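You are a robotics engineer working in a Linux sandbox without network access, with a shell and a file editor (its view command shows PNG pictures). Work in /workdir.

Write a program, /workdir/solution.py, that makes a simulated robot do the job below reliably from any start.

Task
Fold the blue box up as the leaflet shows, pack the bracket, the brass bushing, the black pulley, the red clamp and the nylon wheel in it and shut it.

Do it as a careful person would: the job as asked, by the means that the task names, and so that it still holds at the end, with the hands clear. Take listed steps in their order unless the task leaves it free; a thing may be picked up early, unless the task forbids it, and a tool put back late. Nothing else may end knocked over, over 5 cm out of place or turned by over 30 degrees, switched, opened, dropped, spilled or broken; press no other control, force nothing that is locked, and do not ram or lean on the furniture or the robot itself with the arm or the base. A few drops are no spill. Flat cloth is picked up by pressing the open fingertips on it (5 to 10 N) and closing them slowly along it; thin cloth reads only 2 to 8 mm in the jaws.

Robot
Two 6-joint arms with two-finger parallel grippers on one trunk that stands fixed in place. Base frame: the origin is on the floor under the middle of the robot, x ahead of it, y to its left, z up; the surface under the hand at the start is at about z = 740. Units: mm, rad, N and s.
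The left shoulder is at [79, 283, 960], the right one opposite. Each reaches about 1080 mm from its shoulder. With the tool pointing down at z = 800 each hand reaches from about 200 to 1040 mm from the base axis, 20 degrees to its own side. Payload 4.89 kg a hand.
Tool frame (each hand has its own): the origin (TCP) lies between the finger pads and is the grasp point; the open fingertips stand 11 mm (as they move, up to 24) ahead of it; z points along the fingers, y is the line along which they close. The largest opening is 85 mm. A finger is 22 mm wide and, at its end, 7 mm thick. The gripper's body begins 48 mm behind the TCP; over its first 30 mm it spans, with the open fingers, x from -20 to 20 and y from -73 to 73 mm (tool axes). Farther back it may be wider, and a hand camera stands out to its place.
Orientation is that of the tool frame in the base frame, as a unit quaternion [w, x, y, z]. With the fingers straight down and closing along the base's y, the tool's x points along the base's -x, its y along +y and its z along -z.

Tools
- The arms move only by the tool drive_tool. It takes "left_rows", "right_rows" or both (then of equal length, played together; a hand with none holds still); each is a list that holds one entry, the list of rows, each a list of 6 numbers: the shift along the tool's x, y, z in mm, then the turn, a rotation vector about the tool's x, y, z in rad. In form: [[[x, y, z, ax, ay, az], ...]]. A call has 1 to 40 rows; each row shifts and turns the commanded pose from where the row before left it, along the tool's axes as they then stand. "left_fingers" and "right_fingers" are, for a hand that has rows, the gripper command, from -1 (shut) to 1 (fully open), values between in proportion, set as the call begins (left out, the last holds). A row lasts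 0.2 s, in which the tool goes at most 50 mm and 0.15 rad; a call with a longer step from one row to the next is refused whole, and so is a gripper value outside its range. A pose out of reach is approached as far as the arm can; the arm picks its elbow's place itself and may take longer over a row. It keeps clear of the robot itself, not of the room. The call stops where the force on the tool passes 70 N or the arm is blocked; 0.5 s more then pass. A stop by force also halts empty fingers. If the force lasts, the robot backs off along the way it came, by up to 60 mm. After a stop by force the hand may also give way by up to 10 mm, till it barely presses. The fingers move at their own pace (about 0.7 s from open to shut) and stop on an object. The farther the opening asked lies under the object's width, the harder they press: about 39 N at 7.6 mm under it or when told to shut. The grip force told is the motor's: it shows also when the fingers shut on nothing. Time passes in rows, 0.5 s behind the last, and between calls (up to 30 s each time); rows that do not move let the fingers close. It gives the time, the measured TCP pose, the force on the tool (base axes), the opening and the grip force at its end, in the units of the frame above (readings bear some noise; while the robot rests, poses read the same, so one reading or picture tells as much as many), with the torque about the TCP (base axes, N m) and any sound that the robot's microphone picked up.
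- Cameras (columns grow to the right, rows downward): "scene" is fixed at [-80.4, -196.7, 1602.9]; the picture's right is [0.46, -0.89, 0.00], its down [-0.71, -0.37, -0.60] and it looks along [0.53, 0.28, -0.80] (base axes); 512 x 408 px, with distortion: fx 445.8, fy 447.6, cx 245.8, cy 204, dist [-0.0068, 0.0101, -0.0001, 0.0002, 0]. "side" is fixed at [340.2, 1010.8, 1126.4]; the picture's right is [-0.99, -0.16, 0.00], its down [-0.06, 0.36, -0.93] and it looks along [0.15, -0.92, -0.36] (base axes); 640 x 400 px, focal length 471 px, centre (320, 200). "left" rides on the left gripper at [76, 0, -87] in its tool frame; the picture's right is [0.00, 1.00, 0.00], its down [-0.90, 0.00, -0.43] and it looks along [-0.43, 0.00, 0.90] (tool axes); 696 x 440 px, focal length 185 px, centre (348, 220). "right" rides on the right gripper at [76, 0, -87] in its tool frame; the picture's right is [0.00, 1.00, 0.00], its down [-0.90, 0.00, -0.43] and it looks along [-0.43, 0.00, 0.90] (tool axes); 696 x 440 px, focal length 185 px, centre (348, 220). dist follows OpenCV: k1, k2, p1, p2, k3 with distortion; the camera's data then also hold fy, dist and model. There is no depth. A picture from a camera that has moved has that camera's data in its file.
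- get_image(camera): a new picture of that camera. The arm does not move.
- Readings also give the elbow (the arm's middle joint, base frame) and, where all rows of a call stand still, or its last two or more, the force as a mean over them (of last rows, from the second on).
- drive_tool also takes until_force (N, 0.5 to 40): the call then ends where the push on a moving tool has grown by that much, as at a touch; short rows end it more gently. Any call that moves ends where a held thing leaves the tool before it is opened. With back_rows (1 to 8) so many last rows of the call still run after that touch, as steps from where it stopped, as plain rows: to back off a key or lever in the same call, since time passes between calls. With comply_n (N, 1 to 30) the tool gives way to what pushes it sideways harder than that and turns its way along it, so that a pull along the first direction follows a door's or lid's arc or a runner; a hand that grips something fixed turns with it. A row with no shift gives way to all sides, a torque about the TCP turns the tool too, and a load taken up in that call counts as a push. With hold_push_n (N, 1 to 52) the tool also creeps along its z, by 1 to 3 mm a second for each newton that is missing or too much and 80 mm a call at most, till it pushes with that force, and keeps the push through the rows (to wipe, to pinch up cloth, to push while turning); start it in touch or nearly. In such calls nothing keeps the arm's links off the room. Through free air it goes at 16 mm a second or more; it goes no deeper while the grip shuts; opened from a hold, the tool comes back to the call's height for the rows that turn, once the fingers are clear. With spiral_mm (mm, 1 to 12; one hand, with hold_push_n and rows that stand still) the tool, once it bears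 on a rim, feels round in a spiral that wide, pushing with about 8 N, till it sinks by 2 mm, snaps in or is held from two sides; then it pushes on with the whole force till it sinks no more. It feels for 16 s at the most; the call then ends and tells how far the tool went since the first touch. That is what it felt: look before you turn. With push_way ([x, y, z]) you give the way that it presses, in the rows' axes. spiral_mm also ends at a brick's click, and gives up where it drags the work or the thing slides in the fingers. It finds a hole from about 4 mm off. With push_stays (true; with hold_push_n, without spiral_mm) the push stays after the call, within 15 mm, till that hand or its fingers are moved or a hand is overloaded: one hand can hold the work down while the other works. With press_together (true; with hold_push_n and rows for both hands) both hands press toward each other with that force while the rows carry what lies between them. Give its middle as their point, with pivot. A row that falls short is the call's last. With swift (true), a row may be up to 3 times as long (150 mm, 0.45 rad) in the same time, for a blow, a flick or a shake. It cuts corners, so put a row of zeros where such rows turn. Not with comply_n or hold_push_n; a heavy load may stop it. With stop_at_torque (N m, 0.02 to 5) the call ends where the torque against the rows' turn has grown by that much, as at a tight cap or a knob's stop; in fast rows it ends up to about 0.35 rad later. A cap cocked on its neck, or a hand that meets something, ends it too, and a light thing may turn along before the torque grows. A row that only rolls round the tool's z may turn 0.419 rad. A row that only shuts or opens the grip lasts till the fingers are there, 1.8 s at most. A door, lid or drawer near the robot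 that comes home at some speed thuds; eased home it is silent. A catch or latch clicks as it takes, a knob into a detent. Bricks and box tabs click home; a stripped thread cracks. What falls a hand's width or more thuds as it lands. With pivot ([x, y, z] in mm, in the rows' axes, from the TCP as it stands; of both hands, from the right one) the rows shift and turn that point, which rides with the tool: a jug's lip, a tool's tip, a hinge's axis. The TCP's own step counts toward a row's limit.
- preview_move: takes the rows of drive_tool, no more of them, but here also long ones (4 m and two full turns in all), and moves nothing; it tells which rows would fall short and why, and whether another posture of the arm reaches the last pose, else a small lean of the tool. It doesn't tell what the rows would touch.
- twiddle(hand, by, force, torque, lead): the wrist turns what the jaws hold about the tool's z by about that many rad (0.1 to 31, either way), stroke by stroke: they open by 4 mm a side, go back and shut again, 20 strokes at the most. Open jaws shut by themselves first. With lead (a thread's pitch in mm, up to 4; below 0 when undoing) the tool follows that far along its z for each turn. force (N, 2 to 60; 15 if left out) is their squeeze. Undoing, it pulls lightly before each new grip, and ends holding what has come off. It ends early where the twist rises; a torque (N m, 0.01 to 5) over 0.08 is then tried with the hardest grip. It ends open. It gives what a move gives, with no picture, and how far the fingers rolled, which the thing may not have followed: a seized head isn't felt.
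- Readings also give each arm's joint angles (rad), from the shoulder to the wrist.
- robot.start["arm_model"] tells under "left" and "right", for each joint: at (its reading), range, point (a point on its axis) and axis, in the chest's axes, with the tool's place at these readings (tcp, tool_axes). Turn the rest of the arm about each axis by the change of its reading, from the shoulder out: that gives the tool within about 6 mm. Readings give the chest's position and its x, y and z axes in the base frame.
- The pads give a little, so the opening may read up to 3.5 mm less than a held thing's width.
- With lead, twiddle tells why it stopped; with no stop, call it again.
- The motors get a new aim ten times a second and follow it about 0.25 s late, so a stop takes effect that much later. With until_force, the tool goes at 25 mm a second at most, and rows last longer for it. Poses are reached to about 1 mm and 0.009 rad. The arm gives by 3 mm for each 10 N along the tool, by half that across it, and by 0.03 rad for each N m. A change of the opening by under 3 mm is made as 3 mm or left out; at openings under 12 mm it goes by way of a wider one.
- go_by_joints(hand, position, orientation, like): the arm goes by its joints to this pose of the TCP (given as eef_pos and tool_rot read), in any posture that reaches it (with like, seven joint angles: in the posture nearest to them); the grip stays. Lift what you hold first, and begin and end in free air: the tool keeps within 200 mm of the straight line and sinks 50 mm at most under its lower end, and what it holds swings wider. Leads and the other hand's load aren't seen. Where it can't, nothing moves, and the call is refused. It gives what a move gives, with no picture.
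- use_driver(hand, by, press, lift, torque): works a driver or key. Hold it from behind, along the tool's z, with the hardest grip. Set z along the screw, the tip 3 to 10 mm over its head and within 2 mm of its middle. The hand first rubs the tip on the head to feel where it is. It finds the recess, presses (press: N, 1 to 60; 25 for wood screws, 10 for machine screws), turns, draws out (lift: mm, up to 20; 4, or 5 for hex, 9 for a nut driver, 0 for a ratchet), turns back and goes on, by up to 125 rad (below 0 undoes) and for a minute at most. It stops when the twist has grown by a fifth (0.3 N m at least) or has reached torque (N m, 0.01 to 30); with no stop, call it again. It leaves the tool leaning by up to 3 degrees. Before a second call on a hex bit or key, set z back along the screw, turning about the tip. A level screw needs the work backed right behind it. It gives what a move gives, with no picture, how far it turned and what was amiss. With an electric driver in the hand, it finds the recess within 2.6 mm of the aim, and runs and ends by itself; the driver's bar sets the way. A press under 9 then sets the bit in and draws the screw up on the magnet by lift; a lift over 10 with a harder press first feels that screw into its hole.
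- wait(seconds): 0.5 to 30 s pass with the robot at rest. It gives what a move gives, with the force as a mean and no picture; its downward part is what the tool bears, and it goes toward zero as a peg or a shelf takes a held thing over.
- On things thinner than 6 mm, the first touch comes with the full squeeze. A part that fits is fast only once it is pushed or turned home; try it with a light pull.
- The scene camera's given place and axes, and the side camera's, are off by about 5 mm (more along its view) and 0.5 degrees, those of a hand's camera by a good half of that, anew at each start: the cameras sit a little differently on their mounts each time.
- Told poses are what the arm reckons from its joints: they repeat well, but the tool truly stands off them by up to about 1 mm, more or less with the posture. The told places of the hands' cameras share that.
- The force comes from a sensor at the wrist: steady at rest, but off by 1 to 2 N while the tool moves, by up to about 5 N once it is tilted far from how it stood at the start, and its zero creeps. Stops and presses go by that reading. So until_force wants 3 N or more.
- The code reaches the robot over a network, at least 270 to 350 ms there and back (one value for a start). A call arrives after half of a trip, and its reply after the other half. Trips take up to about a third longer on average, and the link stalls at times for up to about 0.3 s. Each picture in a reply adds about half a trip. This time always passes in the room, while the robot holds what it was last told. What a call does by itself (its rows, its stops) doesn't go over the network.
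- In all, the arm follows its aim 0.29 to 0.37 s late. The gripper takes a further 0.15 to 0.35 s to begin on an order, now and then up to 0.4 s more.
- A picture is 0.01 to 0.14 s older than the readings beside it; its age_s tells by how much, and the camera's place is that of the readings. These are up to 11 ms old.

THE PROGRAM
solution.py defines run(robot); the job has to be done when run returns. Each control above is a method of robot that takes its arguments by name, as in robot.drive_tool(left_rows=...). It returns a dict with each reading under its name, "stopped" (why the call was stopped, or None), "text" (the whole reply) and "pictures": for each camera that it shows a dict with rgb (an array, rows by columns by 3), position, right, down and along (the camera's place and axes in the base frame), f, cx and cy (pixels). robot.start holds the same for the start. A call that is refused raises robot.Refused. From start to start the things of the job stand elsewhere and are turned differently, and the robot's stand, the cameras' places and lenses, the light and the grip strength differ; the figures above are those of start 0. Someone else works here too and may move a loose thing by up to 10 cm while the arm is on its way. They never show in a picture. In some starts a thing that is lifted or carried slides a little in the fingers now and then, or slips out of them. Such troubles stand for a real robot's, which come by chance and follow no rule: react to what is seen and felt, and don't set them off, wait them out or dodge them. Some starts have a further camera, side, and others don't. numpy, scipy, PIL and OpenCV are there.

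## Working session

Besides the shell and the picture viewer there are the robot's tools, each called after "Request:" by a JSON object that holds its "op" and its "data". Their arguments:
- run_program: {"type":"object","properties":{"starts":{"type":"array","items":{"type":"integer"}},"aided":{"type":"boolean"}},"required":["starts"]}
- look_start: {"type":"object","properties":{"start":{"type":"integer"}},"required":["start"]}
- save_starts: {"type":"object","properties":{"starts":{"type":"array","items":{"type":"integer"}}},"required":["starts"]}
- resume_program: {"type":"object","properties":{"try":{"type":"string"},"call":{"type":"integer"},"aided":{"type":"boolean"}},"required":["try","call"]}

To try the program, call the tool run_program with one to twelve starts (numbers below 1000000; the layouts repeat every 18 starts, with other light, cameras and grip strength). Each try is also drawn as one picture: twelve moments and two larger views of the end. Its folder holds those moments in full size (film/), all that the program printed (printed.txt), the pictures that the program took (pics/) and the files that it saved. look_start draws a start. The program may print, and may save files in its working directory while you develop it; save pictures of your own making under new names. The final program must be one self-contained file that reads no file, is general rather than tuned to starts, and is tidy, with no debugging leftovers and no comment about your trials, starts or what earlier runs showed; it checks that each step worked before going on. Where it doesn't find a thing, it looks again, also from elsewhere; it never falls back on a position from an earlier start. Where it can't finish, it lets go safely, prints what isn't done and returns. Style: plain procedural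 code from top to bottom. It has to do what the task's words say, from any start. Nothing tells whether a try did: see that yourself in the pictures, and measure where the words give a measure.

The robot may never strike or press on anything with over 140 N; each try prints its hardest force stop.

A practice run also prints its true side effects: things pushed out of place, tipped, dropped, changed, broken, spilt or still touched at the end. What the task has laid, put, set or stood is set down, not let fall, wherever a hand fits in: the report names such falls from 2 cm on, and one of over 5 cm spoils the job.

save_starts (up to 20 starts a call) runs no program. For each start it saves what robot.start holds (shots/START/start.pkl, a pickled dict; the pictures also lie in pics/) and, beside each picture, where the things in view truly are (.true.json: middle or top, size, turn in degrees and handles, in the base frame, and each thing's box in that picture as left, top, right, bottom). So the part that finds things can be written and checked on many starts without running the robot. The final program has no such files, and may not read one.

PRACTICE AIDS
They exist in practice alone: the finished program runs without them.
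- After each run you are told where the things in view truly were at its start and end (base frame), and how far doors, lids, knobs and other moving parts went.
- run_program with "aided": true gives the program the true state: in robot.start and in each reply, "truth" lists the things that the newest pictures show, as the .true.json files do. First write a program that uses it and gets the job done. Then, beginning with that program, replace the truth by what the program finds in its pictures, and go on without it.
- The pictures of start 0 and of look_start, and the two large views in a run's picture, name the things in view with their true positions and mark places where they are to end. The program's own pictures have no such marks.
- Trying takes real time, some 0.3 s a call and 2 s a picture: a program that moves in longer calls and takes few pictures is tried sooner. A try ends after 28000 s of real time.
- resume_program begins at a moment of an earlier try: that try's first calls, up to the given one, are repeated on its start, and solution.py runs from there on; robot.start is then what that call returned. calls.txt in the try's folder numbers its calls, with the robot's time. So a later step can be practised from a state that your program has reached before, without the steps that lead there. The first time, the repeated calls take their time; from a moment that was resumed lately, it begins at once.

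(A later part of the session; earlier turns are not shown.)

```bash
cd /workdir; cat src/f_fold.py
```

```text
# ---------------------------------------------------------------- folding
def hold(hand, x, y, force, lean=30, height=CARD):
    """Hold the box down with shut fingers, the hand leaning out to its own side.

    A raised lid is brought down to the table for this; the tray then rocks up, and the back wall keeps its crease."""
    side = OUTWARD[hand]
    axes, tip = rx(-lean * side) @ rz(-90 * side) @ DOWN, (11, 0, 24)
    slope = job.folds.get('back wall', 0) * (y > 86.5)

    def spot(above, angle):
        return at((x, 86.5, 0) + rx(angle) @ (0, y - 86.5, height) + UP * above, axes, tip)

    park(OTHER[hand])
    rise(hand, 160)
    travel(hand, spot(157, slope), spot(25 + slope / 3, slope), opening=0)
    if slope:
        move(hand, *(spot(0, angle) for angle in np.arange(slope + 8, 4, -2.5)))
    descend(hand, spot(3, 0))
    press(hand, force, stays=True)
    if abs(height_of(hand, tip) - height) > 6:
        raise Trouble('the holding hand missed the box')


def across(name, middle, opening, camera_outside=True):
    """Poses for working a crease with the side faces of both fingers, by their distance from it and their height."""
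    _, crease, way, _ = PANELS[name]
    hinge, way = np.array([crease[0], crease[1] or middle, 0]), np.array([*way, 0])
    axes = rz(np.degrees(np.arctan2(way[1], way[0])) + 180 * camera_outside) @ DOWN
    tip = (-11 if camera_outside else 11, 0, tip_ahead(opening))

    def spot(distance, height, lean=0):
        return at(hinge + way * distance + UP * height, turn(np.cross(UP, way), lean) @ axes, tip)

    return spot


def find_table(hand, spot, distance, opening):
    """Set the fingertips on the table beside the card. Returns their height there."""
    travel(hand, spot(distance, 160), spot(distance, 30), opening=opening)
    descend(hand, spot(distance, 4))
    press(hand, 4, rows=7)
    height = height_of(hand, (0, 0, tip_ahead(opening)))
    if not -2.5 < height < 2:
        raise Trouble('the fingers did not find the table beside the card')
    return height - 0.1


def lift_edge(hand, spot, length, opening):
    """Raise a flat panel by pushing on its edge: once to start the crease, then again from below."""
    table = find_table(hand, spot, length + 5, opening)
    move(hand, *(spot(length + gap, table) for gap in (1, -1.5, -4, -6, -7.5, -9, -9)),
         *(spot(length * cos(angle) - 9, table + length * sin(angle)) for angle in (6.5, 13, 19.5, 26)), rest=0)
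    move(hand, spot(length + 3, table + length * sin(26)), spot(length + 3, table + 4),
         *(spot(length + gap, table + 1) for gap in (2, 2, -2.5, -6)),
         *(spot((length - 6) * cos(angle), min(table + 1 + length * (sin(angle) - sin(7)), length - 12))
           for angle in range(15, 66, 8)), rest=0)


# For each panel that is bent over the blank: where the right hand holds and how it leans, the panel's length, the
# working fingers' opening and radius, how far and how long the panel is bent, and the least angle it has to keep.
CREASES = {
    'left side': ((48, -15), 30, 49, 85, 38, 153, 12, 82),
    'right side': ((-55, -35), 30, 49, 85, 38, 153, 12, 82),
    'left wing': ((45, 190), 15, 41.5, 60, 31, 163, 6, 89),
    'right wing': ((-30, 172), 21, 41.5, 60, 31, 163, 6, 89),
    'flap': ((0, 180), 15, 44, 85, 33, 125, 0, 55),
}


def crease(name):
    """Bend a panel well past upright, so that it springs back to where it is needed."""
    place, lean, length, opening, radius, bend, seconds, least = CREASES[name]
    of_lid, outward = PANELS[name][0] == 'lid', 10 * ('wing' in name)
    spot = across(name, 234 * of_lid, opening, camera_outside=not name.startswith('right'))
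    for _ in range(3):
        if job.folds.get(name, 0) >= least:
            return
        hold('right', *place, 40, lean)
        if job.folds.get(name, 0) < 40:
            lift_edge('left', spot, length, opening)
        else:
            bend = min(bend + (least + 4 - job.folds[name]) * 1.5, 170)
            travel('left', spot(length, 160), spot(length, 25), opening=opening)
        move('left', *(spot(radius * cos(angle) + 1.4 * sin(angle), radius * sin(angle) + 1.4 * (1 - cos(angle)),
                            min(outward, (angle - 80) / 4)) for angle in [*np.arange(80, bend, 10), bend]), rest=2)
        if seconds:
            job.robot.wait(seconds=seconds)
        travel('left', spot(-10, radius - 1, outward), spot(25, radius - 1), spot(25, 80), step=20)
        rise('left', 160 + 60 * of_lid)
        if of_lid:
            rise('right', 110, step=5)
        inspect('left', 60 + 60 * of_lid, *['back wall'] * of_lid, name)
    if job.folds[name] < least:
        raise Trouble(f'the {name} does not stay up')


def swing_ear(hand, name, axes):
    """Sweep an ear round the corner of its side wall with the shut fingers, and stand that wall up again."""
    x, y = np.sign(PANELS[name][3][0])
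    wall = job.folds[PANELS[name][0]]
    hinge = np.array([x * (91.5 + 15 * cos(wall)), y * 83.5, 0])

    def behind(angle, height=15):
        along, ahead = np.array([-x * sin(angle), y * cos(angle), 0]), np.array([-x * cos(angle), -y * sin(angle), 0])
        thickness = 1.4 + 11 * abs(ahead @ axes[:, 0]) + 6.5 * abs(ahead @ axes[:, 1])
        return at(hinge + 36 * along - ahead * thickness + UP * height, axes)

    def beside(gap, height):
        return at((x * (99.4 + gap), y * 40, height), axes)

    travel(hand, behind(-42, 130), behind(-42, 80), opening=0)
    move(hand, behind(-42, 25), step=15)
    move(hand, *map(behind, np.linspace(-42, 155, 20)))
    job.robot.wait(seconds=3)
    travel(hand, *map(behind, (120, 85, 75)), behind(75, 80))
    if not job.locked:
        travel(hand, beside(22, 80), *(beside(gap, 30) for gap in (22, 6, -1.5, -1.5, 8)), beside(10, 80))
    rise(hand, 130)


def fold_ears(end):
    """Turn in both ears at the front or the back."""
    holder, y = ('left', 64) if end == 'front' else ('right', -20)
    hand, ears = OTHER[holder], [f'{side} {end} ear' for side in ('right', 'left')]
    hold(holder, 0, y, 25)
    for name in ears:
        if job.folds.get(name, 0) < 45:
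            swing_ear(hand, name, rz(-90 * OUTWARD[hand]) @ DOWN)
    inspect(hand, 0, *ears)
    for name in ears:
        job.folds[name] = 85 if job.folds[name] > 28 else 0
    if not all(job.folds[name] for name in ears):
        raise Trouble(f'a {end} ear still sticks out')


def roll_front_wall():
    """Raise the front wall, roll the inner wall over the ears and push it home."""
    spot = across('front wall', 0, FULL_OPENING)
    hold('left', 0, 74, 40)
    if job.folds.get('front wall', 0) < 25:
        table = find_table('right', spot, 111.5, FULL_OPENING)
        move('right', *(spot(distance, table) for distance in (107.5, 105, 103, 101, 99.5, 99.5)),
             *(spot(52.5 + 47 * cos(angle), table + 54 * sin(angle)) for angle in np.linspace(7.6, 38, 5)))
        move('right', spot(109.5, 30), spot(109.5, table + 4), spot(108.5, table + 1))
        move('right', spot(103.5, table + 1), spot(100.5, table + 2),
             *(spot(98 * cos(angle), 98 * sin(angle) - 5) for angle in np.linspace(12.5, 50, 7)), rest=0)
        move('right', spot(30, 70), spot(0, 72), step=12)
    else:
        travel('right', spot(75, 160), spot(75, 30), opening=FULL_OPENING)
        move('right', spot(25, 30), spot(3, 40), spot(3, 60), spot(0, 72), step=10)
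    job.folds.update({'front wall': 60, 'wall top': 50, 'inner wall': 50})
    arc = [(angle, 22 + angle / 12) for angle in (10, 20, 30, 30, 40, 50, 60, 60, 70, 80, 90, 90)]
    move('right', *(spot(1.4 * cos(angle) - radius * sin(angle), 50.4 + radius * cos(angle) + 1.4 * sin(angle))
                    for angle, radius in arc))
    move('right', spot(-44, 50), spot(-52, 45), spot(-53, 35), spot(-51, 22), step=5)
    press('left', 50, rows=3, stays=True)
    move('right', *(at((0, y, z), rx(-15) @ rz(90) @ DOWN, (11, 0, 11)) for y, z in ((-48, 14), (-58, 9))), step=3)
    for force in (15, 22, 30):
        press('right', force, way=-rz(job.pose[3])[:, 1], rows=8)
    position, axes = job.aim['right']
    travel('right', *((position + rz(job.pose[3]) @ (0, 28, z), axes) for z in (3, 90)), step=15)
    inspect('right', 0, 'front wall')


def lock_front_wall():
    """Fold the front wall and press its tabs into their slots."""
    clicks = job.clicks
    if job.folds.get('front wall', 0) < 80:
        roll_front_wall()
    if job.folds['front wall'] < 80:
        raise Trouble('the front wall does not stay up')
    axes = rz(90) @ DOWN
    for x in (0, -50, 50):
        if x == 0 or job.clicks < clicks + 2:
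            travel('right', at((x, -83, 110), axes), at((x, -83, 62), axes), opening=0)
            for force in (8, 28):
                press('right', force)
            rise('right', 110)
    job.folds.update({name: 90 for name in ('wall top', 'inner wall', 'left front ear', 'right front ear')})
    inspect('right', 0, 'front wall', 'left side', 'right side')
    if job.folds['front wall'] < 85:
        raise Trouble('the front wall is not locked')
    job.folds['front wall'] = 90
    job.locked = {'front wall', 'wall top', 'inner wall', 'left side', 'right side'}


def pinch(hand, what):
    """Shut the fingers on card, and check that it is between them."""
    move(hand, opening=0, rest=4)
    if not 0.3 < job.reply[hand + '_grip_width'] < 13:
        raise Trouble(f'the {what} is not in the fingers')


def raise_back_wall():
    """Tip the tray forward to hand the lid to the other hand, set it back and crease the back wall upright.

    The wall springs half way back, which leaves the box open."""
    def tipped(tilt, point, axes):
        return at((0, -88, 0) + rx(tilt) @ np.add(point, (0, 88, 0)), rx(tilt) @ axes, TCP)

    def on_wall(tilt, back=0):
        return tipped(tilt, (0, -83, 40 + back), DOWN)

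    def on_flap(tilt, angle, back=0):
        return tipped(tilt, (0, 86.5, 1.4) + rx(angle) @ (0, 218 + back, 0), rx(angle - 90) @ DOWN)

    inspect('right', 0, 'back wall')
    start = job.folds['back wall']
    if start >= 28:
        return
    tilts = np.linspace(36 - start, 0, 13)
    travel('right', on_wall(0, 110), on_wall(0, 50), opening=34)
    descend('right', on_wall(0))
    try:
        pinch('right', 'front wall')
        move('right', *map(on_wall, tilts[::-1]))
        travel('left', on_flap(tilts[0], start, 85), opening=70)
        move('left', on_flap(tilts[0], start), step=15)
        pinch('left', 'lid')
        play({'right': [on_wall(tilt) for tilt in tilts], 'left': [on_flap(tilt, 36 - tilt) for tilt in tilts]})
        move('left', *(on_flap(0, angle) for angle in range(40, 91, 5)))
        job.robot.wait(seconds=4)
        move('left', *(on_flap(0, angle) for angle in range(85, 39, -5)))
    finally:
        move('left', opening=70, rest=4)
        position, axes = job.aim['left']
        travel('left', (position - 85 * axes[:, 2], axes))
        move('right', on_wall(0), step=3)
        move('right', opening=34, rest=4)
    inspect('right', 0, 'back wall')
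    if job.folds['back wall'] < 28:
        raise Trouble('the back wall does not stay up')


# ---------------------------------------------------------------- packing and shutting
def pack(name):
    """Carry a part low to the front of the box, lift it over the wall and stand it in its place."""
    grip = take('right', name)
    start, slot = job.places[name], box_to_base(job.pose, (*PARTS[name].slot, 0))
    detour = way_round('right', start, slot)
    if np.linalg.norm(detour - job.pose[:2]) < 190:
        detour = job.pose[:2] + (start[:2] - job.pose[:2]) * min(190 / np.linalg.norm(start[:2] - job.pose[:2]), 1)
    outside = job.pose[:2] + (detour - job.pose[:2]) * min(190 / np.linalg.norm(detour - job.pose[:2]), 1)
    square = job.pose[3], 0
    travel('right', holding(name, detour, 28, grip), holding(name, outside, 28, grip),
           holding(name, outside, 64, grip), holding(name, slot, 64, square), step=30)
    check_grip()
    travel('right', holding(name, slot, 28, square), step=20)
    set_down()
    inside = (np.abs((GRID - job.pose[:2]) @ rz(job.pose[3])[:2, :2]) < 75).all(2)
    for pose in (holding(name, slot, 100, square), at((56, 0, 215), DOWN, TCP)):
        place = find_part([look('right', pose)], name, inside)
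        if place is not None:
            job.places[name] = place
            job.packed.add(name)
            return
    raise Trouble(f'the {name} is not seen in the box')


def on_lid(elevation, along, above):
    """A point by its distance along the lid from the top of the upright back wall, and above the lid."""
    return (0, 86.5, 50.9) + rx(-elevation) @ (0, -along, above)


def lower_lid():
    """One hand brings the lid over; the other's open fingers bend the flap in and lead it behind the front wall."""
    upright, opening = rz(-90) @ DOWN, 70
    leaning, corner = rx(-40) @ upright, (-11, 0, 24)

    def behind_wall(angle):
        return at((0, 88 + 212.5 * cos(angle), 212.5 * sin(angle) - 25), upright, corner)

    def behind_lid(elevation, along=75):
        slide = 22 * (elevation < 40)
        return at(on_lid(elevation, along - slide, 1.4) - slide * leaning[:, 0], leaning, corner)

    def astride(elevation, along, back=0):
        axes = rx(22.2 - elevation) @ DOWN
        return at(on_lid(elevation, along, -25) - back * axes[:, 2], axes, (0, -opening / 2, tip_ahead(opening)))

    def backstop(y, z):
        return at((0, y, z), rx(-30) @ upright, corner)

    start = min(job.folds['back wall'], 45) - 5
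    hold('right', 0, -83, 15, height=52)
    y, z = 116 + 212.5 * cos(start), 212.5 * sin(start) - 27
    travel('left', at((0, y, 230), upright, corner), at((0, y, z), upright, corner), opening=0)
    move('left', *map(behind_wall, np.arange(90, start - 1, -5)[::-1]))
    move('left', behind_lid(90, 135), behind_lid(90), step=20)
    move('left', *map(behind_lid, range(85, 47, -5)))
    travel('right', at((0, -120, 90), rx(30) @ rz(90) @ DOWN, (11, 0, 24)))
    travel('right', at((0, -160, 200), rx(-4) @ DOWN, (0, -opening / 2, tip_ahead(opening))), opening=opening)
    move('left', *map(behind_lid, (45, 40, 35, 30, 28)))
    move('right', astride(28, 188, 60), astride(28, 188), astride(25, 188), step=20)
    move('left', backstop(110, 100), backstop(105, 38), backstop(88, 38), step=20)
    move('right', astride(25, 155), step=5)
    move('right', *(astride(elevation, 155) for elevation in (22, 19, 17, 17, 15, 13.5, 12)), step=5)
    move('right', astride(12, 190), step=8)
    move('right', *(astride(elevation, 190) for elevation in (9, 6, 3, 1, 1, 0, -1)), step=8)
    travel('right', astride(-1, 190, 50), step=15)
    travel('left', backstop(130, 60))


def lid_angle():
    """Measure the lid's crease from both sides, after giving it time to spring open."""
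    park('left')
    rise('right', 230)
    job.robot.wait(seconds=5)
    views = [look('right', at((x, -40, 240), DOWN, TCP)) for x in (-60, 90)]
    job.folds.update({'back wall': 88, 'flap': 88})
    job.folds['lid'] = fold_angle(views, 'lid', np.arange(0, 97, 3))
    locate_box(views)
    job.folds['lid'] = fold_angle(views, 'lid', np.arange(0, 97, 1))
    return job.folds['lid']


def shut_lid():
    if job.folds.get('lid', 0) < 75:
        inspect('right', 0)
        lower_lid()
    else:
        hold('right', 0, -60, 10, height=52)
    if lid_angle() < 88:
        raise Trouble('the lid stands open')


# ---------------------------------------------------------------- the job
STEPS = [
    ('measuring the cameras', calibrate),
    ('folding the left side', crease, 'left side'),
    ('folding the right side', crease, 'right side'),
    ('turning in the front ears', fold_ears, 'front'),
    ('locking the front wall', lock_front_wall),
    ('turning in the back ears', fold_ears, 'back'),
    ('raising the back wall', raise_back_wall),
    ('folding the left wing', crease, 'left wing'),
    ('folding the right wing', crease, 'right wing'),
    ('folding the flap', crease, 'flap'),
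    *((f'packing the {name}', pack, name) for name in sorted(PARTS, key=lambda name: not PARTS[name].round)),
    ('shutting the lid', shut_lid),
]


def withdraw():
    """Set down what is held, back the fingers out of the work and take both hands aside."""
    for _ in range(2):
        try:
            if job.held:
                set_down()
            for hand in ('right', 'left'):
                rise(hand, 200)
            park('right', 'left')
            return
        except Trouble as trouble:
            print(f'While withdrawing: {trouble}')


def run(robot):
    job.__dict__.update(
        robot=robot, reply=robot.start, pose=np.array([0.0, 0.0, TABLE_HEIGHT, 0.0]), goal=None, felt=False,
        folds={}, locked=set(), places={}, packed=set(), held=None, clicks=0, room=None, inside=None,
        trim={hand: np.zeros(7) for hand in OTHER},
        base={hand: np.array(robot.start['arm_model'][hand]['point'][0][:2]) for hand in OTHER})
    job.aim = {hand: reading(hand) for hand in OTHER}
    for hand in OTHER:
        rise(hand, 290)
    surveyed = False
    for number, (title, step, *arguments) in enumerate(STEPS):
        for _ in range(4):
            try:
                if not surveyed:
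                    survey()
                    make_room()
                    surveyed = True
                step(*arguments)
                break
            except Trouble as trouble:
                print(f'While {title}: {trouble}')
                withdraw()
                surveyed = False
        else:
            print('Not done: ' + ', '.join(left[0] for left in STEPS[number:]))
            return
    withdraw()
    print('The box is folded, packed and shut.')
```

```bash
cd /workdir; cat src/c_see.py src/d_move.py
```

```text
# ---------------------------------------------------------------- pictures
def make_view(hand, picture):
    """A hand camera's picture, with a mask for each colour. Colours are taken relative to the table's wood."""
    rgb = picture['rgb'].astype(np.float32)
    red, green, blue = cv2.split(np.log(cv2.GaussianBlur(rgb, (0, 0), 0.8) + 8))
    warm = (red - blue > 0.2) & (red - green > 0.05) & (red - green < 0.4) & (red > 4)
    redness, coolness, light = (level - np.median(level[warm] if warm.any() else level)
                                for level in (red - green, blue - green, green))
    grey = (redness < -0.075) & (redness > -0.33) & (coolness > 0.04)
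    masks = {
        'wood': (np.abs(redness) < 0.075) & (np.abs(coolness) < 0.12) & (light > -1),
        'blue': (coolness - redness > 0.85) & (coolness > 0.4),
        'bracket': grey & (coolness > 0.18) & (light > -0.25),
        'brass bushing': (coolness < -0.15) & (redness < 0.3),
        'black pulley': grey & (coolness > 0.15) & (light < 0) | (light < -1) & (np.abs(redness + 0.1) < 0.15),
        'red clamp': redness > 0.42,
        'nylon wheel': grey & (coolness < 0.21) & (light > 0.1),
    }
    centre = np.array([picture['cx'], picture['cy']]) - 0.5
    gripper = np.array([(0, 0.6), (0.3, 0.6), (0.3, 0.1), (0.58, 0.1), (0.8, 0.4), (1.15, 0.45), (2.4, 1.8), (0, 1.8)])
    hidden = draw(red.shape, [centre + picture['f'] * gripper * [sign, 1] for sign in (-1, 1)])
    return SimpleNamespace(
        hand=hand, position=np.array(picture['position']), focal=picture['f'], centre=centre,
        axes=np.array([picture['right'], picture['down'], picture['along']]).T,
        masks=masks, open=hidden == 0, blueness=rgb[..., 2] - 0.55 * rgb[..., 0],
        box_gain=(1.25 * masks['blue'] - 0.75 * masks['wood'] - 0.25).astype(np.float32))


def camera(view, trim=None):
    """Place, axes and focal length of a view's camera, corrected for how it sits on its mount."""
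    trim = job.trim[view.hand] if trim is None else trim
    return view.position + view.axes @ trim[:3], view.axes @ turn(trim[3:6], 1), view.focal * (1 + trim[6] / 100)


def project(view, points, trim=None):
    position, axes, focal = camera(view, trim)
    local = (points - position) @ axes
    return view.centre + focal * local[..., :2] / np.maximum(local[..., 2:], 1)


def sample(image, pixels):
    pixels = np.clip(pixels, -9, 9999).astype(np.float32)
    return cv2.remap(image.astype(np.float32), pixels[..., 0], pixels[..., 1], cv2.INTER_LINEAR)


def draw(shape, outlines):
    mask = np.zeros(shape, np.uint8)
    for outline in outlines:
        cv2.fillPoly(mask, [np.round(np.clip(outline, -5000, 5000) * 16).astype(np.int32)], 1, shift=4)
    return mask


def gain_within(gain, outlines):
    """The sum of an image over the outlines. Drawing adds half a pixel all round, which is taken off again."""
    mask = draw(gain.shape, outlines)
    return float((gain * (mask + cv2.erode(mask, np.ones((3, 3), np.uint8)))).sum()) / 2


# ---------------------------------------------------------------- finding the box
def box_outlines(view, pose, folds):
    faces = panel_faces(folds, base_to_box(pose, camera(view)[0]))
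    return faces, [project(view, box_to_base(pose, face)) for face in faces.values()]


def box_score(views, pose, folds):
    return sum(gain_within(view.box_gain, box_outlines(view, pose, folds)[1]) for view in views)


def box_edges(view, pose, reach):
    """Points on the box's rim, each with its outward way in the picture and the pixel where blue really ends."""
    faces, outlines = box_outlines(view, pose, job.folds)
    loose, points, ahead = set(), [], []
    for name, face in faces.items():
        if job.folds.get(name) and name not in job.locked or PANELS[name][0] in loose:
            loose.add(name)
        else:
            for start, end in zip(face, np.roll(face, -1, 0)):
                length = np.linalg.norm(end - start)
                for along in np.arange(4, length - 3, 6):
                    points.append(start + (end - start) * along / length)
                    ahead.append(start + (end - start) * (along + 1) / length)
    points = np.array(points)
    pixels = project(view, box_to_base(pose, points))
    tangent = project(view, box_to_base(pose, ahead)) - pixels
    normal = tangent[:, ::-1] * [-1, 1] / (np.linalg.norm(tangent, axis=1, keepdims=True) + 1e-9)
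    steps = np.arange(-reach - 5, reach + 5.1, 0.5)
    lines = pixels[:, None] + normal[:, None] * steps[:, None]
    covered, wood, blue, level = (sample(image, lines) for image in (
        draw(view.open.shape, outlines), view.masks['wood'], view.masks['blue'], view.blueness))
    rim = (covered[:, (steps >= 2) & (steps <= 6)].max(1) < 0.5) & (covered[:, steps == -3][:, 0] > 0.5)
    inner, outer = level[:, 4:-16], level[:, 16:-4]
    excess = [level[:, 10 + k:level.shape[1] - 10 + k] - (inner + outer) / 2 for k in (0, 1)]
    crossing = (excess[0] > 0) & (excess[1] <= 0) & (inner > outer + 12)
    crossing &= (blue[:, 4:-16] > 0.5) & (wood[:, 20:] > 0.5)
    offset = np.where(crossing, steps[10:-10] + 0.5 * excess[0] / np.maximum(excess[0] - excess[1], 1e-6), 99)
    offset = offset[np.arange(len(offset)), np.abs(offset).argmin(1)]
    found = rim & (offset < 99)
    return points[found], normal[found], (pixels + normal * offset[:, None])[found]


def fit_box(views, pose, calibrate=False):
    """Refine the box's pose on its rim, and on request the cameras' mounts and the table's height with it.

    Returns the pose and how many rim points agree with it."""
    hands = sorted({view.hand for view in views}) if calibrate else []
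    height = 10 if calibrate and not job.felt else 1e-3
    spread = np.array([40, 40, height, 10, 0.4] + [3, 3, 4, 0.4, 0.4, 0.4, 1.5] * len(hands))
    prior = np.concatenate([pose, [-0.2], np.zeros(7 * len(hands))])
    values = np.concatenate([prior[:5]] + [job.trim[hand] for hand in hands])

    def misses(values, edges):
        trims = {hand: values[5 + 7 * k:12 + 7 * k] for k, hand in enumerate(hands)}
        return values[4] + np.concatenate([
            ((project(view, box_to_base(values[:4], points), trims.get(view.hand)) - seen) * normal).sum(1)
            for view, (points, normal, seen) in zip(views, edges)])

    for reach in (14, 9, 5, 3, 3):
        edges = [box_edges(view, values[:4], reach) for view in views]
        for _ in range(3):
            miss = misses(values, edges)
            slope = np.stack([(misses(values + step, edges) - miss) / 0.01 for step in 0.01 * np.eye(len(values))], 1)
            weight = 1 / (1 + (miss / (reach / 5)) ** 2)
            values -= np.linalg.solve(slope.T @ (slope * weight[:, None]) + np.diag(spread ** -2),
                                      slope.T @ (weight * miss) + (values - prior) / spread ** 2)
        job.trim.update({hand: values[5 + 7 * k:12 + 7 * k].copy() for k, hand in enumerate(hands)})
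    return values[:4], int((np.abs(misses(values, edges)) < 1).sum())


def fold_angle(views, name, angles):
    """The angle of a crease that fits the pictures best."""
    scores = [box_score(views, job.pose, {**job.folds, name: angle}) for angle in angles]
    return float(angles[int(np.argmax(scores))])


# ---------------------------------------------------------------- the table from above
CELL = 4
GRID = np.stack(np.meshgrid(np.arange(100, 1300, CELL), np.arange(-800, 900, CELL), indexing='ij'), -1).astype(float)


def cells(points):
    """Where points of the base frame lie in a map, as columns and rows."""
    return ((np.asarray(points)[..., :2] - GRID[0, 0]) / CELL)[..., ::-1]


def read_map(image, points):
    where = cells(points)
    column, row = np.clip(np.round(where.reshape(-1, 2)).astype(int), 0, np.array(image.shape[::-1]) - 1).T
    return image[row, column].reshape(where.shape[:-1])


def distance_to(mask):
    return distance_transform_edt(~mask) * CELL if mask.any() else np.full(mask.shape, 999.0)


def colour_map(views, colour, height):
    """For each cell at that height, the share of the views that show this colour there."""
    points = np.dstack([GRID, np.full(GRID.shape[:2], height)])
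    hits, seen = 0, 0.2
    for view in views:
        pixels = project(view, points)
        steep = np.linalg.norm(GRID - view.position[:2], axis=2) < 2.2 * (view.position[2] - height)
        hits += sample(view.masks[colour] & view.open, pixels) * steep
        seen += sample(view.open, pixels) * steep
    return hits / seen


def find_blank(views, height):
    """The flat blank's pose: the largest blue patch on the table, tried either way round."""
    _, labels, stats, _ = cv2.connectedComponentsWithStats((colour_map(views, 'blue', height) > 0.6).astype(np.uint8))
    if len(stats) < 2:
        raise Trouble('no blue blank in view')
    patch = GRID[labels == 1 + stats[1:, cv2.CC_STAT_AREA].argmax()]
    way = np.linalg.eigh(np.cov(patch.T))[1][:, 1]
    guesses = [[*(patch.mean(0) - 67 * end), height, np.degrees(np.arctan2(-end[0], end[1]))] for end in (way, -way)]
    fits = [climb(lambda pose: box_score(views, pose, {}), guess, [8, 8, 0, 2], 2) for guess in guesses]
    return max(fits, key=lambda fit: fit[1])[0]


def map_table(views):
    """Map how far each cell lies inside the table's edge, and how far from bulky things such as the leaflet."""
    wood = colour_map(views, 'wood', job.pose[2]) > 0.45
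    wood = distance_to(distance_to(~wood) > 8) <= 8
    faces = panel_faces(job.folds, 500 * UP).values()
    box = distance_to(draw(wood.shape, [cells(box_to_base(job.pose, face)) for face in faces]) > 0) <= 6
    labels = cv2.connectedComponents((wood | box).astype(np.uint8), connectivity=4)[1]
    corners = np.argwhere(wood & (labels == read_map(labels, job.pose)))[:, ::-1].astype(np.int32)
    if len(corners) < 1000:
        raise Trouble('no table in view')
    table = draw(wood.shape, [cv2.convexHull(corners)[:, 0]]) > 0
    job.inside = distance_to(~table) - distance_to(table) - CELL / 2 * np.where(table, 1, -1)
    other = table & ~wood & ~box
    job.room = distance_to(other & (distance_to(distance_to(~other) > 36) < 66))


# ---------------------------------------------------------------- finding the parts
def fit_part(views, name, guess):
    """A part's place (x, y, yaw) by its outline, and the share of that outline which shows the part's colour."""
    def outlines(view, place):
        return [cv2.convexHull(project(view, solid).astype(np.float32))[:, 0] for solid in part_solids(name, place)]

    patches = []
    for view in views:
        middle = project(view, np.array([*guess[:2], job.pose[2] + 10]))
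        if sample(view.open, middle[None, None])[0, 0] > 0.5:
            left, top = np.maximum(middle.astype(int) - 70, 0)
            own, wood, blue, seen = (mask[top:top + 140, left:left + 140] for mask in (
                view.masks[name], view.masks['wood'], view.masks['blue'], view.open))
            gain = np.where(own, 1, np.where(wood | blue, -1, 0.2)) * seen
            patches.append((view, np.array([left, top]), gain, own & seen, seen))

    def total(place, layer):
        return sum(gain_within(patch[layer], [outline - patch[1] for outline in outlines(patch[0], place)])
                   for patch in patches)

    yaws = [0] if PARTS[name].round else [0, 60, 120]
    fits = [climb(lambda place: total(place, 2), [*guess[:2], yaw], [4, 4, 16 * (len(yaws) > 1)], 4) for yaw in yaws]
    place = max(fits, key=lambda fit: fit[1])[0]
    return place, total(place, 3) / max(total(place, 4), 1)


def find_part(views, name, region):
    """The place of a part within a region of the map, or None."""
    share = colour_map(views, name, job.pose[2] + 15).astype(np.float32)
    peaks = cv2.GaussianBlur(share, (0, 0), 9 / CELL) - 2 * cv2.GaussianBlur(share, (0, 0), 45 / CELL)
    peaks = peaks * region
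    for other, place in job.places.items():
        if other != name:
            peaks[np.linalg.norm(GRID - place[:2], axis=2) < 20] = 0
    for _ in range(3):
        if peaks.max() < 0.15:
            break
        guess = GRID[np.unravel_index(peaks.argmax(), peaks.shape)]
        place, match = fit_part(views, name, guess)
        if match > 0.5:
            return place
        peaks[np.linalg.norm(GRID - guess, axis=2) < 30] = 0
    return None


# ---------------------------------------------------------------- moving the arms
# A tool pose is a pair: the TCP's position and the tool's axes, both in the base frame.
DOWN = np.diag([-1.0, 1.0, -1.0])
OTHER = {'left': 'right', 'right': 'left'}
OUTWARD = {'left': 1, 'right': -1}
TCP, CAMERA, SHUT_TIP = (0, 0, 0), (76, 0, -87), (0, 0, 24)
FULL_OPENING = 85
WRIST_BEHIND = 242
NEAREST, FARTHEST = 300, 905  # of a wrist from its arm's base axis
BODY_FRONT = 175


def tip_ahead(opening):
    """How far the fingertips stand ahead of the TCP."""
    return 24 - 53.8 * (0.996 - np.cos(np.arcsin(opening / 114.3 - 0.087)))


def at(point, axes, tip=SHUT_TIP):
    """The tool pose that puts a point of the tool at a point of the box frame, with axes given in that frame."""
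    axes = rz(job.pose[3]) @ axes
    return box_to_base(job.pose, point) - axes @ tip, axes


def over(place, height, axes, tip=SHUT_TIP):
    """The tool pose that puts a point of the tool so high over a place on the table, with axes in the base frame."""
    return np.array([place[0], place[1], job.pose[2] + height]) - axes @ tip, axes


def reading(hand):
    w, x, y, z = job.reply[hand + '_tool_rot']
    return np.array(job.reply[hand + '_eef_pos'], float), Rotation.from_quat([x, y, z, w]).as_matrix()


def wrist_place(hand, pose):
    """The wrist's distance from the arm's base axis, and the tool's yaw at which the last joint is centred."""
    x, y = (pose[0] - WRIST_BEHIND * pose[1][:, 2])[:2] - job.base[hand]
    radius = np.hypot(x, y)
    return radius, np.degrees(np.arctan2(y, x) + OUTWARD[hand] * np.arcsin(min(1, 134 / radius)))


def lean_and_yaw(hand, pose):
    """A tool's axes as a lean (rotation vector, degrees) and a yaw that keeps within the last joint's range."""
    axis = np.cross(-UP, pose[1][:, 2])
    lean = axis / (np.linalg.norm(axis) + 1e-12) * np.degrees(np.arctan2(np.linalg.norm(axis), -pose[1][2, 2]))
    upright = turn(lean, -1) @ pose[1] @ DOWN
    middle = wrist_place(hand, pose)[1]
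    return np.array([*lean, middle + wrap(np.degrees(np.arctan2(upright[1, 0], upright[0, 0])) - middle)])


def glide(hand, start, end, step):
    """Poses from one pose to another, a row apart."""
    first, last = lean_and_yaw(hand, start), lean_and_yaw(hand, end)
    angle = np.linalg.norm((last - first)[:3]) + abs(last[3] - first[3])
    count = int(max(np.linalg.norm(end[0] - start[0]) / step, angle / 8.4) + 0.999) or 1
    return [(position, turn(angles[:3], 1) @ rz(angles[3]) @ DOWN) for position, angles in zip(
        np.linspace(start[0], end[0], count + 1)[1:], np.linspace(first, last, count + 1)[1:])]


def drive(**arguments):
    try:
        job.reply = job.robot.drive_tool(**arguments)
    except job.robot.Refused as refusal:
        raise Trouble(f'a move was refused: {refusal}')
    job.clicks += str(job.reply.get('heard')).count('click')


def play(paths, **options):
    """Drive the hands through their poses. Returns whether a guarded move ended at a touch."""
    for first in range(0, max(map(len, paths.values())), 40):
        rows = {}
        for hand, path in paths.items():
            poses = [job.aim[hand]] + path[first:first + 40]
            rows[hand + '_rows'] = [[
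                [*map(float, axes.T @ (ahead - here)), *map(float, Rotation.from_matrix(axes.T @ turned).as_rotvec())]
                for (here, axes), (ahead, turned) in zip(poses, poses[1:])]]
        drive(**rows, **options)
        job.aim.update({hand: path[first:first + 40][-1] for hand, path in paths.items()})
        if job.reply['stopped'] or any(np.linalg.norm(reading(hand)[0] - job.aim[hand][0]) > 25 for hand in paths):
            job.aim.update({hand: reading(hand) for hand in paths})
            if 'until_force' in options and job.reply['stopped']:
                return True
            raise Trouble(job.reply['stopped'] or 'a pose was out of reach')
    return False


def move(hand, *poses, step=45, opening=None, rest=1, **options):
    path = [job.aim[hand]]
    for pose in poses:
        path += glide(hand, path[-1], pose, step)
    if opening is not None:
        options[hand + '_fingers'] = 2 * min(opening, FULL_OPENING) / FULL_OPENING - 1
    return play({hand: path[1:] + path[-1:] * rest}, **options)


def travel(hand, *poses, **options):
    """A move that ends in free air, where the readings show whether the commanded pose has drifted."""
    move(hand, *poses, **options)
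    (position, axes), (aim, aimed) = reading(hand), job.aim[hand]
    job.aim[hand] = (position if np.linalg.norm(position - aim) > 1.5 else aim,
                     axes if Rotation.from_matrix(axes.T @ aimed).magnitude() > 0.009 else aimed)


def descend(hand, pose):
    """The last stretch down to something, slowly and guarded."""
    if move(hand, pose, step=5, until_force=7):
        raise Trouble('something lies in the way of the fingers')


def press(hand, force, way=-UP, rows=6, stays=False):
    """Press along a way of the base frame. With stays, the hand goes on pressing until it is moved."""
    axes = job.aim[hand][1]
    drive(**{hand + '_rows': [[[0.0] * 6] * rows]}, hold_push_n=force, push_way=[*map(float, axes.T @ way)],
          **({'push_stays': True} if stays else {}))
    slack = (reading(hand)[0] - job.aim[hand][0]) @ way + 0.3 * max(0, -way @ job.reply[hand + '_wrist_force'])
    job.aim[hand] = job.aim[hand][0] + way * slack, axes
    if job.reply['stopped']:
        raise Trouble(job.reply['stopped'])


def height_of(hand, tip):
    position, axes = reading(hand)
    return (position + axes @ tip)[2] - job.pose[2]


def rise(hand, height, step=45):
    """Draw back along the fingers until their tips are at least so high over the table."""
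    position, axes = job.aim[hand]
    if height_of(hand, SHUT_TIP) < height - 3:
        way = axes[:, 2] / axes[2, 2] if axes[2, 2] < -0.7 else UP
        travel(hand, (position + way * (height - height_of(hand, SHUT_TIP)), axes), step=step)


def park(*hands):
    """Take hands up and out to their own sides."""
    for hand in hands:
        aside = np.array([480, 500 * OUTWARD[hand], 1080.0])
        if np.linalg.norm(job.aim[hand][0] - aside) > 10:
            rise(hand, 160)
            travel(hand, (aside, DOWN))


def look(hand, *poses):
    if poses:
        travel(hand, *poses, opening=FULL_OPENING, rest=2)
    return make_view(hand, job.robot.get_image(camera=hand)['pictures'][hand])
```

```bash
cd /workdir; cat src/e_room.py; cat dev/debug.py | head -60
```

```text
# ---------------------------------------------------------------- looking round
# Where a camera looks straight down from (x, y, z, yaw): a first round, and one for what that didn't show.
VIEWPOINTS = (
    {'left': [(520, 330, 1150, 60), (640, 200, 1150, 0), (560, 100, 1150, -90)],
     'right': [(520, -100, 1150, -60), (620, -100, 1150, 0), (560, 60, 1150, 90)]},
    {'left': [(480, 180, 1130, -40), (720, 160, 1200, 30)],
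     'right': [(700, -250, 1150, -30), (680, -150, 1170, 60), (460, -220, 1100, 20)]},
)


def look_round(viewpoints):
    views = []
    for hand, points in viewpoints.items():
        park(OTHER[hand], hand)
        for *position, yaw in points:
            axes = rz(yaw) @ ry(25) @ DOWN
            views.append(look(hand, (position - axes @ CAMERA, axes)))
    park('right')
    return views


def locate_box(views, step=8):
    pose = climb(lambda pose: box_score(views, pose, job.folds), job.pose, [step, step, 0, step / 4], 3)[0]
    pose, agreeing = fit_box(views, pose)
    if agreeing < 25:
        raise Trouble('the box is not where it was')
    job.pose = pose


def survey():
    """Find the box and every part; the first time also the table, and how the cameras sit on their mounts."""
    for viewpoints in VIEWPOINTS:
        views = look_round(viewpoints)
        if job.room is None:
            job.pose, agreeing = fit_box(views, find_blank(views, TABLE_HEIGHT), calibrate=True)
            if agreeing < 200:
                continue
            map_table(views)
        locate_box(views, step=24)
        if viewpoints is VIEWPOINTS[0]:
            job.places = {name: job.places[name] for name in job.packed}
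        for name in PARTS:
            place = None if name in job.places else find_part(views, name, (job.inside > 6) & (job.room > 8))
            if place is not None:
                job.places[name] = place
        if len(job.places) == len(PARTS):
            return
    raise Trouble('not found: ' + ', '.join(name for name in PARTS if name not in job.places))


def inspect(hand, y, *creases):
    """Look at the box from above, locate it anew and measure the named creases."""
    rise(hand, 130)
    park(OTHER[hand])
    views = [look(hand, at((56, y, 215 + 40 * sin(job.folds.get('back wall', 0))), DOWN, TCP))]
    for name in creases:
        job.folds[name] = fold_angle(views, name, np.arange(0, 115, 6))
    locate_box(views)
    for name in creases:
        job.folds[name] = fold_angle(views, name, np.clip(job.folds[name] + np.arange(-9, 10), 0, 120))


def calibrate():
    """Look at the flat blank from several heights and sides, to learn exactly how each camera sits on its mount."""
    views = []
    for hand, y in (('left', 130), ('right', -20)):
        park(OTHER[hand])
        side = OUTWARD[hand]
        views += [look(hand, at((x, y, z), axes, TCP)) for x, z, axes in (
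            (56, 215, DOWN), (30, 90, rz(-80 * side) @ DOWN), (20, 150, rz(60 * side) @ ry(25) @ DOWN),
            (30, 90, DOWN))]
    job.pose = fit_box(views, job.pose, calibrate=True)[0]


# ---------------------------------------------------------------- taking and setting down parts
def clearance(points, name):
    """How far points on the table lie from the other parts."""
    return np.min([np.linalg.norm(points - place[:2], axis=-1) - PARTS[other].length / (2 if PARTS[other].round else 1.75)
                   for other, place in job.places.items() if other != name], axis=0)


def best_grip(hand, name, place, leans=(0,), turnable=False):
    """The yaw and lean in reach that keep the hand clearest when it takes a part at this place, or None."""
    part, grips = PARTS[name], []
    half = (part.length if part.round else part.width) / 2 + 16
    for yaw in np.arange(-180, 180, 10) if part.round or turnable else (place[2], place[2] + 180):
        fingers, links, lens = (place[:2] + np.array(points) @ rz(yaw)[:2, :2].T for points in (
            [(x, y) for x in (-11, 0, 11) for y in (-half, half)], [(0, -73), (0, 73)], [(-100, 0), (45, 0)]))
        walls = np.abs(np.abs(base_to_box(job.pose, np.c_[links, [0, 0]]))[:, :2].max(1) - 85).min()
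        merit = (4 * min(clearance(fingers, name).min(), read_map(job.room, fingers).min(), 8)
                 + min(read_map(job.room, links).min(), walls if job.locked else 25, 25)
                 + min(read_map(job.room, lens).min(), 25) - abs(wrap(yaw - job.pose[3])) / 20)
        for lean in leans:
            radius, middle = wrist_place(hand, over(place, 0, rz(yaw) @ ry(lean) @ DOWN))
            if NEAREST < radius < FARTHEST and abs(wrap(yaw - middle)) < 160 and links[:, 0].min() > BODY_FRONT:
                grips.append((merit - 3 * abs(lean), yaw, lean))
    return max(grips)[1:] if grips else None


def holding(name, place, height, grip):
    """The tool pose that holds a part with its foot so high over a place."""
    yaw, lean = grip
    return over(place, height + 5 + 11 * abs(sin(lean)), rz(yaw) @ ry(lean) @ DOWN, (0, 0, tip_ahead(PARTS[name].width)))


def way_round(hand, start, end):
    """A point to go by, so that the way from one place to another keeps clear of bulky things and in reach."""
    points = np.vstack([(start[:2] + end[:2]) / 2, GRID[::8, ::8].reshape(-1, 2)])
    share = np.linspace(0, 1, 12)[:, None, None]
    ways = np.concatenate([place[:2] + (points - place[:2]) * share for place in (start, end)])
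    radius = np.linalg.norm(ways - job.base[hand], axis=2)
    tight = np.maximum(np.maximum(100 - read_map(job.room, ways), NEAREST + 10 - radius), 0).mean(0)
    length = np.linalg.norm(points - start[:2], axis=1) + np.linalg.norm(points - end[:2], axis=1)
    return points[np.argmin(length * (1 + tight / 8))]


def take(hand, name, leans=(0,)):
    """Look at a part from close by, grip it and lift it a little. Returns the grip's yaw and lean."""
    part = PARTS[name]
    park(OTHER[hand])
    rise(hand, 160)
    shift = np.inf
    for _ in range(4):
        place = job.places[name]
        grip = best_grip(hand, name, place, leans)
        if grip is None:
            raise Trouble(f'the {name} is out of reach')
        if shift < 8:
            break
        rise(hand, 100)
        detour = way_round(hand, job.aim[hand][0], place)
        view = look(hand, holding(name, detour, 130, (grip[0], 0)), holding(name, place, 130, grip),
                    holding(name, place, 55, grip))
        for other in [name] + [other for other in PARTS if other not in job.packed and other != name]:
            near = np.linalg.norm(GRID - job.places[other][:2], axis=2) < (130 if other == name else 30)
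            seen = find_part([view], other, near & (job.inside > 0) & (job.room > 8))
            if seen is not None:
                job.places[other] = seen
            elif other == name:
                raise Trouble(f'the {name} is not where it was')
        shift = np.linalg.norm(job.places[name][:2] - place[:2])
    travel(hand, holding(name, place, 55, grip), holding(name, place, 25, grip),
           opening=(part.length if part.round else part.width) + 18, rest=2)
    descend(hand, holding(name, place, 0, grip))
    move(hand, opening=0, rest=4)
    job.held = hand, name
    travel(hand, holding(name, place, 28, grip), step=15)
    check_grip()
    return grip


def check_grip():
    hand, name = job.held
    if job.reply[hand + '_grip_width'] < 12:
        job.held = None
        raise Trouble(f'the {name} is not in the fingers')


def set_down():
    """Lower the held part until it stands, let go and rise."""
    hand, name = job.held
    position, axes = job.aim[hand]
    if job.reply[hand + '_grip_width'] >= 12:
        move(hand, (position - UP * (height_of(hand, SHUT_TIP) + 2), axes), step=4, until_force=4)
    job.held = None
    move(hand, opening=job.reply[hand + '_grip_width'] + 12, rest=4)
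    rise(hand, 100)


def put_aside(name, spots):
    """Carry a part to the nearest of the spots on the map that has room for it."""
    leans = (0, 12, -12, 24, -24)
    hand = 'right' if best_grip('right', name, job.places[name], leans) else 'left'
    grip = take(hand, name, leans)
    start = job.places[name]
    crowded = np.maximum(50 - clearance(GRID, name), 0) + np.maximum(100 - job.room, 0) + np.maximum(50 - job.inside, 0)
    cost = np.linalg.norm(GRID - start[:2], axis=2) + 12 * crowded
    reach = FARTHEST - 20 + WRIST_BEHIND * abs(sin(grip[1]))
    cost[~spots | (np.linalg.norm(GRID - job.base[hand], axis=2) > reach)] = np.inf
    spot = GRID[np.unravel_index(cost.argmin(), cost.shape)]
    turned = best_grip(hand, name, spot, grip[1:], turnable=True)
    if turned is None or np.isinf(cost.min()):
        raise Trouble(f'no place to put the {name}')
    travel(hand, holding(name, way_round(hand, start, spot), 28, grip), holding(name, spot, 28, turned),
           holding(name, spot, 8, turned), step=30)
    check_grip()
    set_down()
    job.places[name] = np.array([*spot, start[2] + turned[0] - grip[0]])


# ---------------------------------------------------------------- making room
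# In the box frame: where fingers must find the table, the rim of what blank and fingers sweep, where the wrists go.
TOUCHED = [(x * side, y) for side in (-1, 1) for x, y in ((152, -48), (152, 48), (140, 200), (140, 266),
                                                          (48, -204), (48, 353))]
SWEPT = np.array([(x * side, y) for side in (-1, 1) for x, y in (
    (52, -222), (90, -195), (142, -145), (160, -100), (170, -50), (170, 0), (170, 50), (160, 120), (158, 195),
    (160, 270), (130, 310), (75, 345), (52, 372))[::side]], float)
WRISTS = {'left': [(-157, 0), (157, 0), (-145, 233), (145, 233), (0, 359), (86, 390), (86, -100), (0, 200)],
          'right': [(0, -209), (125, -120), (-125, -120), (45, 125), (56, 40), (0, -300)]}


def choose_place():
    """The pose for the blank that leaves the widest margins to table edge, obstacles and the arms' limits."""
    middles = np.stack(np.meshgrid(np.arange(340, 760, 4), np.arange(-160, 300, 8)), -1).reshape(-1, 1, 2)
    parts = np.array([place[:2] for place in job.places.values()])
    choices = []
    for yaw in range(-48, 49, 3):
        axes = rz(yaw)[:2, :2]
        margins = [read_map(job.inside, middles + TOUCHED @ axes.T), read_map(job.room, middles + SWEPT @ axes.T) - 4]
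        for hand, points in WRISTS.items():
            radius = np.linalg.norm(middles + points @ axes.T - job.base[hand], axis=2)
            margins += [radius - NEAREST, FARTHEST - 25 - radius]
        x, y = np.moveaxis((parts - middles) @ axes, 2, 0)
        cost = (np.maximum(22 - np.hstack(margins).min(1), 0) ** 2 + 20 * ((np.abs(x) < 200) & (y > -255)).sum(1)
                + 0.1 * np.linalg.norm(middles[:, 0] - job.pose[:2], axis=1) + abs(yaw) / 2 + abs(yaw - job.pose[3]) / 2)
        choices.append((cost.min(), *middles[cost.argmin(), 0], job.pose[2], yaw))
    return np.array(min(choices)[1:])


def slide_path():
    """Poses of the box from where it is to its place, first away from any obstacle that it would graze."""
    rim = np.vstack([face for face in panel_faces({}, 500 * UP).values()])
    rim = np.vstack([rim, (rim + np.roll(rim, 1, 0)) / 2])
    goal = np.array([*job.goal[:2], job.pose[2], job.pose[3] + wrap(job.goal[3] - job.pose[3])])
    count = int(max(np.linalg.norm((goal - job.pose)[:2]) / 9, abs(goal[3] - job.pose[3]) / 1.5)) + 2
    paths = []
    for away in range(0, 81, 16):
        first = np.array([*box_to_base(job.pose, (-away, 0, 0)), job.pose[3]])
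        path = np.vstack([np.linspace(job.pose, first, away // 8 + 1)[:-1], np.linspace(first, goal, count)])
        room = min(read_map(job.room, box_to_base(pose, rim)).min() for pose in path[away // 8 + 1:])
        paths.append((min(room, 16) - away / 100, away, path))
    return max(paths, key=lambda choice: choice[0])[2]


def slide_box():
    """Press on both ends of the blank with the shut fingers and slide it towards its place.

    The fingers creep over the card as they go, so they have to shift and turn farther than the card does."""
    park('left', 'right')
    front = -40 if job.folds.get('front wall') else -115
    for hand, y, axes, tip in (('left', 260, ry(15) @ DOWN, (-11, 0, 24)), ('right', front, DOWN, SHUT_TIP)):
        x = max((0, 40, -40),
                key=lambda x: min(read_map(job.inside, box_to_base(job.pose, (x, y, 0))), 50) - abs(x) / 9)
        travel(hand, at((x, y, 150), axes, tip), at((x, y, 33), axes, tip), opening=0)
        descend(hand, at((x, y, 9), axes, tip))
        press(hand, 10)
    job.pose[2] += height_of('right', SHUT_TIP) - CARD
    job.felt = True
    middle, paths = (0, (260 + front) / 2, 0), {hand: [] for hand in OTHER}
    pivot = box_to_base(job.pose, middle)
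    for pose in slide_path():
        shift, angle = (box_to_base(pose, middle) - pivot) / 0.73, (pose[3] - job.pose[3]) / 0.66
        for hand, (position, axes) in job.aim.items():
            paths[hand].append((pivot + shift + rz(angle) @ (position - pivot), rz(angle) @ axes))
        if np.linalg.norm(shift) + 4 * abs(angle) > 220:
            break
    play(paths)
    job.pose = pose
    rise('left', 40)
    rise('right', 40)
    park('right')
    locate_box([look('left', at((56, 100, 260), DOWN, TCP))], step=24)


def off_place():
    return np.linalg.norm((job.pose - job.goal)[:2]) + 4 * abs(wrap(job.pose[3] - job.goal[3]))


def make_room():
    """Put aside the parts that are in the way or out of the packing hand's reach, and slide the box to its place."""
    if job.goal is None:
        job.goal = choose_place()
    flat = not job.folds.get('back wall')
    rim = np.c_[SWEPT, np.zeros(len(SWEPT))]
    zone = distance_to(draw(job.room.shape, [cells(box_to_base(pose, rim)) for pose in slide_path()]) > 0)
    behind = (GRID - job.goal[:2]) @ rz(job.goal[3])[:2, 1]
    reach = np.linalg.norm(GRID - job.base['right'], axis=2)
    spots = (zone > 50) & (behind < -15) & (job.inside > 25) & (job.room > 50)
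    spots &= (reach > NEAREST + 40) & (reach < FARTHEST - 40) & (GRID[..., 0] > BODY_FRONT + 80)
    for name in sorted(set(PARTS) - job.packed, key=lambda name: (not PARTS[name].round, name)):
        place = job.places[name]
        in_way = read_map(zone, place) < PARTS[name].length / 2 + 8 or read_map(behind, place) > 0
        if flat and in_way or best_grip('right', name, place) is None:
            put_aside(name, spots)
    if flat and (off_place() > 25 or not job.felt):
        for _ in range(6):
            slide_box()
            if off_place() < 10:
                return
        if off_place() > 25:
            raise Trouble('the box does not slide to its place')




# ---- development logging
import traceback as _tb, pickle as _pk
np.set_printoptions(precision=1, suppress=True, linewidth=220)
_f = open('log.txt', 'w', buffering=1); _T = {}; _n = [0]
def L(*a): print(*a, file=_f)
def _where(): return '>'.join(f.name for f in _tb.extract_stack() if f.name in globals() and f.name not in ('run', 'move', 'play', 'drive', 'travel', '_where', 'wrap') and not f.name.startswith('_'))
class _R:
    def __init__(s, r): s.r = r; s.start = r.start; s.Refused = r.Refused
    def wait(s, **k): _n[0] += 1; return s.r.wait(**k)
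    def drive_tool(s, **k):
        _n[0] += 1; r = job.reply = s.r.drive_tool(**k)
        for h in OTHER:
            if h + '_rows' in k:
                p, R = reading(h); w = r[h + '_grip_width']
                L(f"#{_n[0]} {r['t']:.0f}s {_where()} {h[0].upper()}", base_to_box(job.pose, p + R[:, 2] * tip_ahead(w)), 'F', np.array(r[h + '_wrist_force']) @ rz(job.pose[3]), 'w', w, r['stopped'] or '', r.get('heard') or '', 'SHORT' if 'out of reach' in r['text'] else '')
        return r
    def get_image(s, **k):
        _n[0] += 1; g = s.r.get_image(**k); t = g.get('truth') or []
        for x in t['things'] if isinstance(t, dict) else t: _T[x['name']] = x
        L(f'#{_n[0]} PIC', k['camera'], _where()); return g
def _truth():
    b = _T.get('blue box')
    if not b: return ''
    return f"err {job.pose[[0, 1, 3]] - [*b['centre'][:2], b['yaw']]} true " + ' '.join(f"{''.join(w[0] for w in k[9:].split())}={v['now']:.0f}" for k, v in _T.items() if k.startswith('blue box') and abs(v.get('now', 0)) > 1.5)
def _after(name, text):
    f = globals()[name]
    def _g(*a, **k):
        try: return f(*a, **k)
        finally: L('==', name, *[x for x in a if isinstance(x, str)], text(*a))
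    globals()[name] = _g
_pose = lambda *a: f"{job.pose} {_truth()}"
_after('inspect', lambda h, y, *c: f"{[job.folds.get(n) for n in c]} {_pose()}")
_after('lid_angle', lambda: f"{job.folds.get('lid')} {_pose()}")
_after('slide_box', lambda: f"goal {job.goal} {_pose()}")
_after('survey', lambda: f"{_pose()} {job.places}")
_after('calibrate', lambda: f"{_pose()} {job.trim}")
_after('take', lambda h, n, *a: f"{job.places.get(n)}")
STEPS[0] = (STEPS[0][0], calibrate)
def _state(): return {k: v for k, v in job.__dict__.items() if k not in ('robot', 'reply')}
def _snap(k, title, f):
    def _g(*a):
        L('== STEP', k, title, 'after call', _n[0]); _pk.dump((k, _state()), open(f'snap_{_n[0]}.pkl', 'wb')); return f(*a)
    return _g
STEPS = [(s[0], _snap(k, s[0], s[1]), *s[2:]) for k, s in enumerate(STEPS)]
def _resume(robot, state, first, last=99):
    job.__dict__.update(state); job.robot = _R(robot); job.reply = robot.start
    for title, step, *arguments in STEPS[first:last]:
        try: step(*arguments)
        except Trouble as t: print(title, t); L('== TROUBLE', t); return
_run = run
def run(robot):
    try: _run(_R(robot))
    finally: _pk.dump({k: v for k, v in job.__dict__.items() if k not in ('robot', 'reply')}, open('job.pkl', 'wb'))
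```

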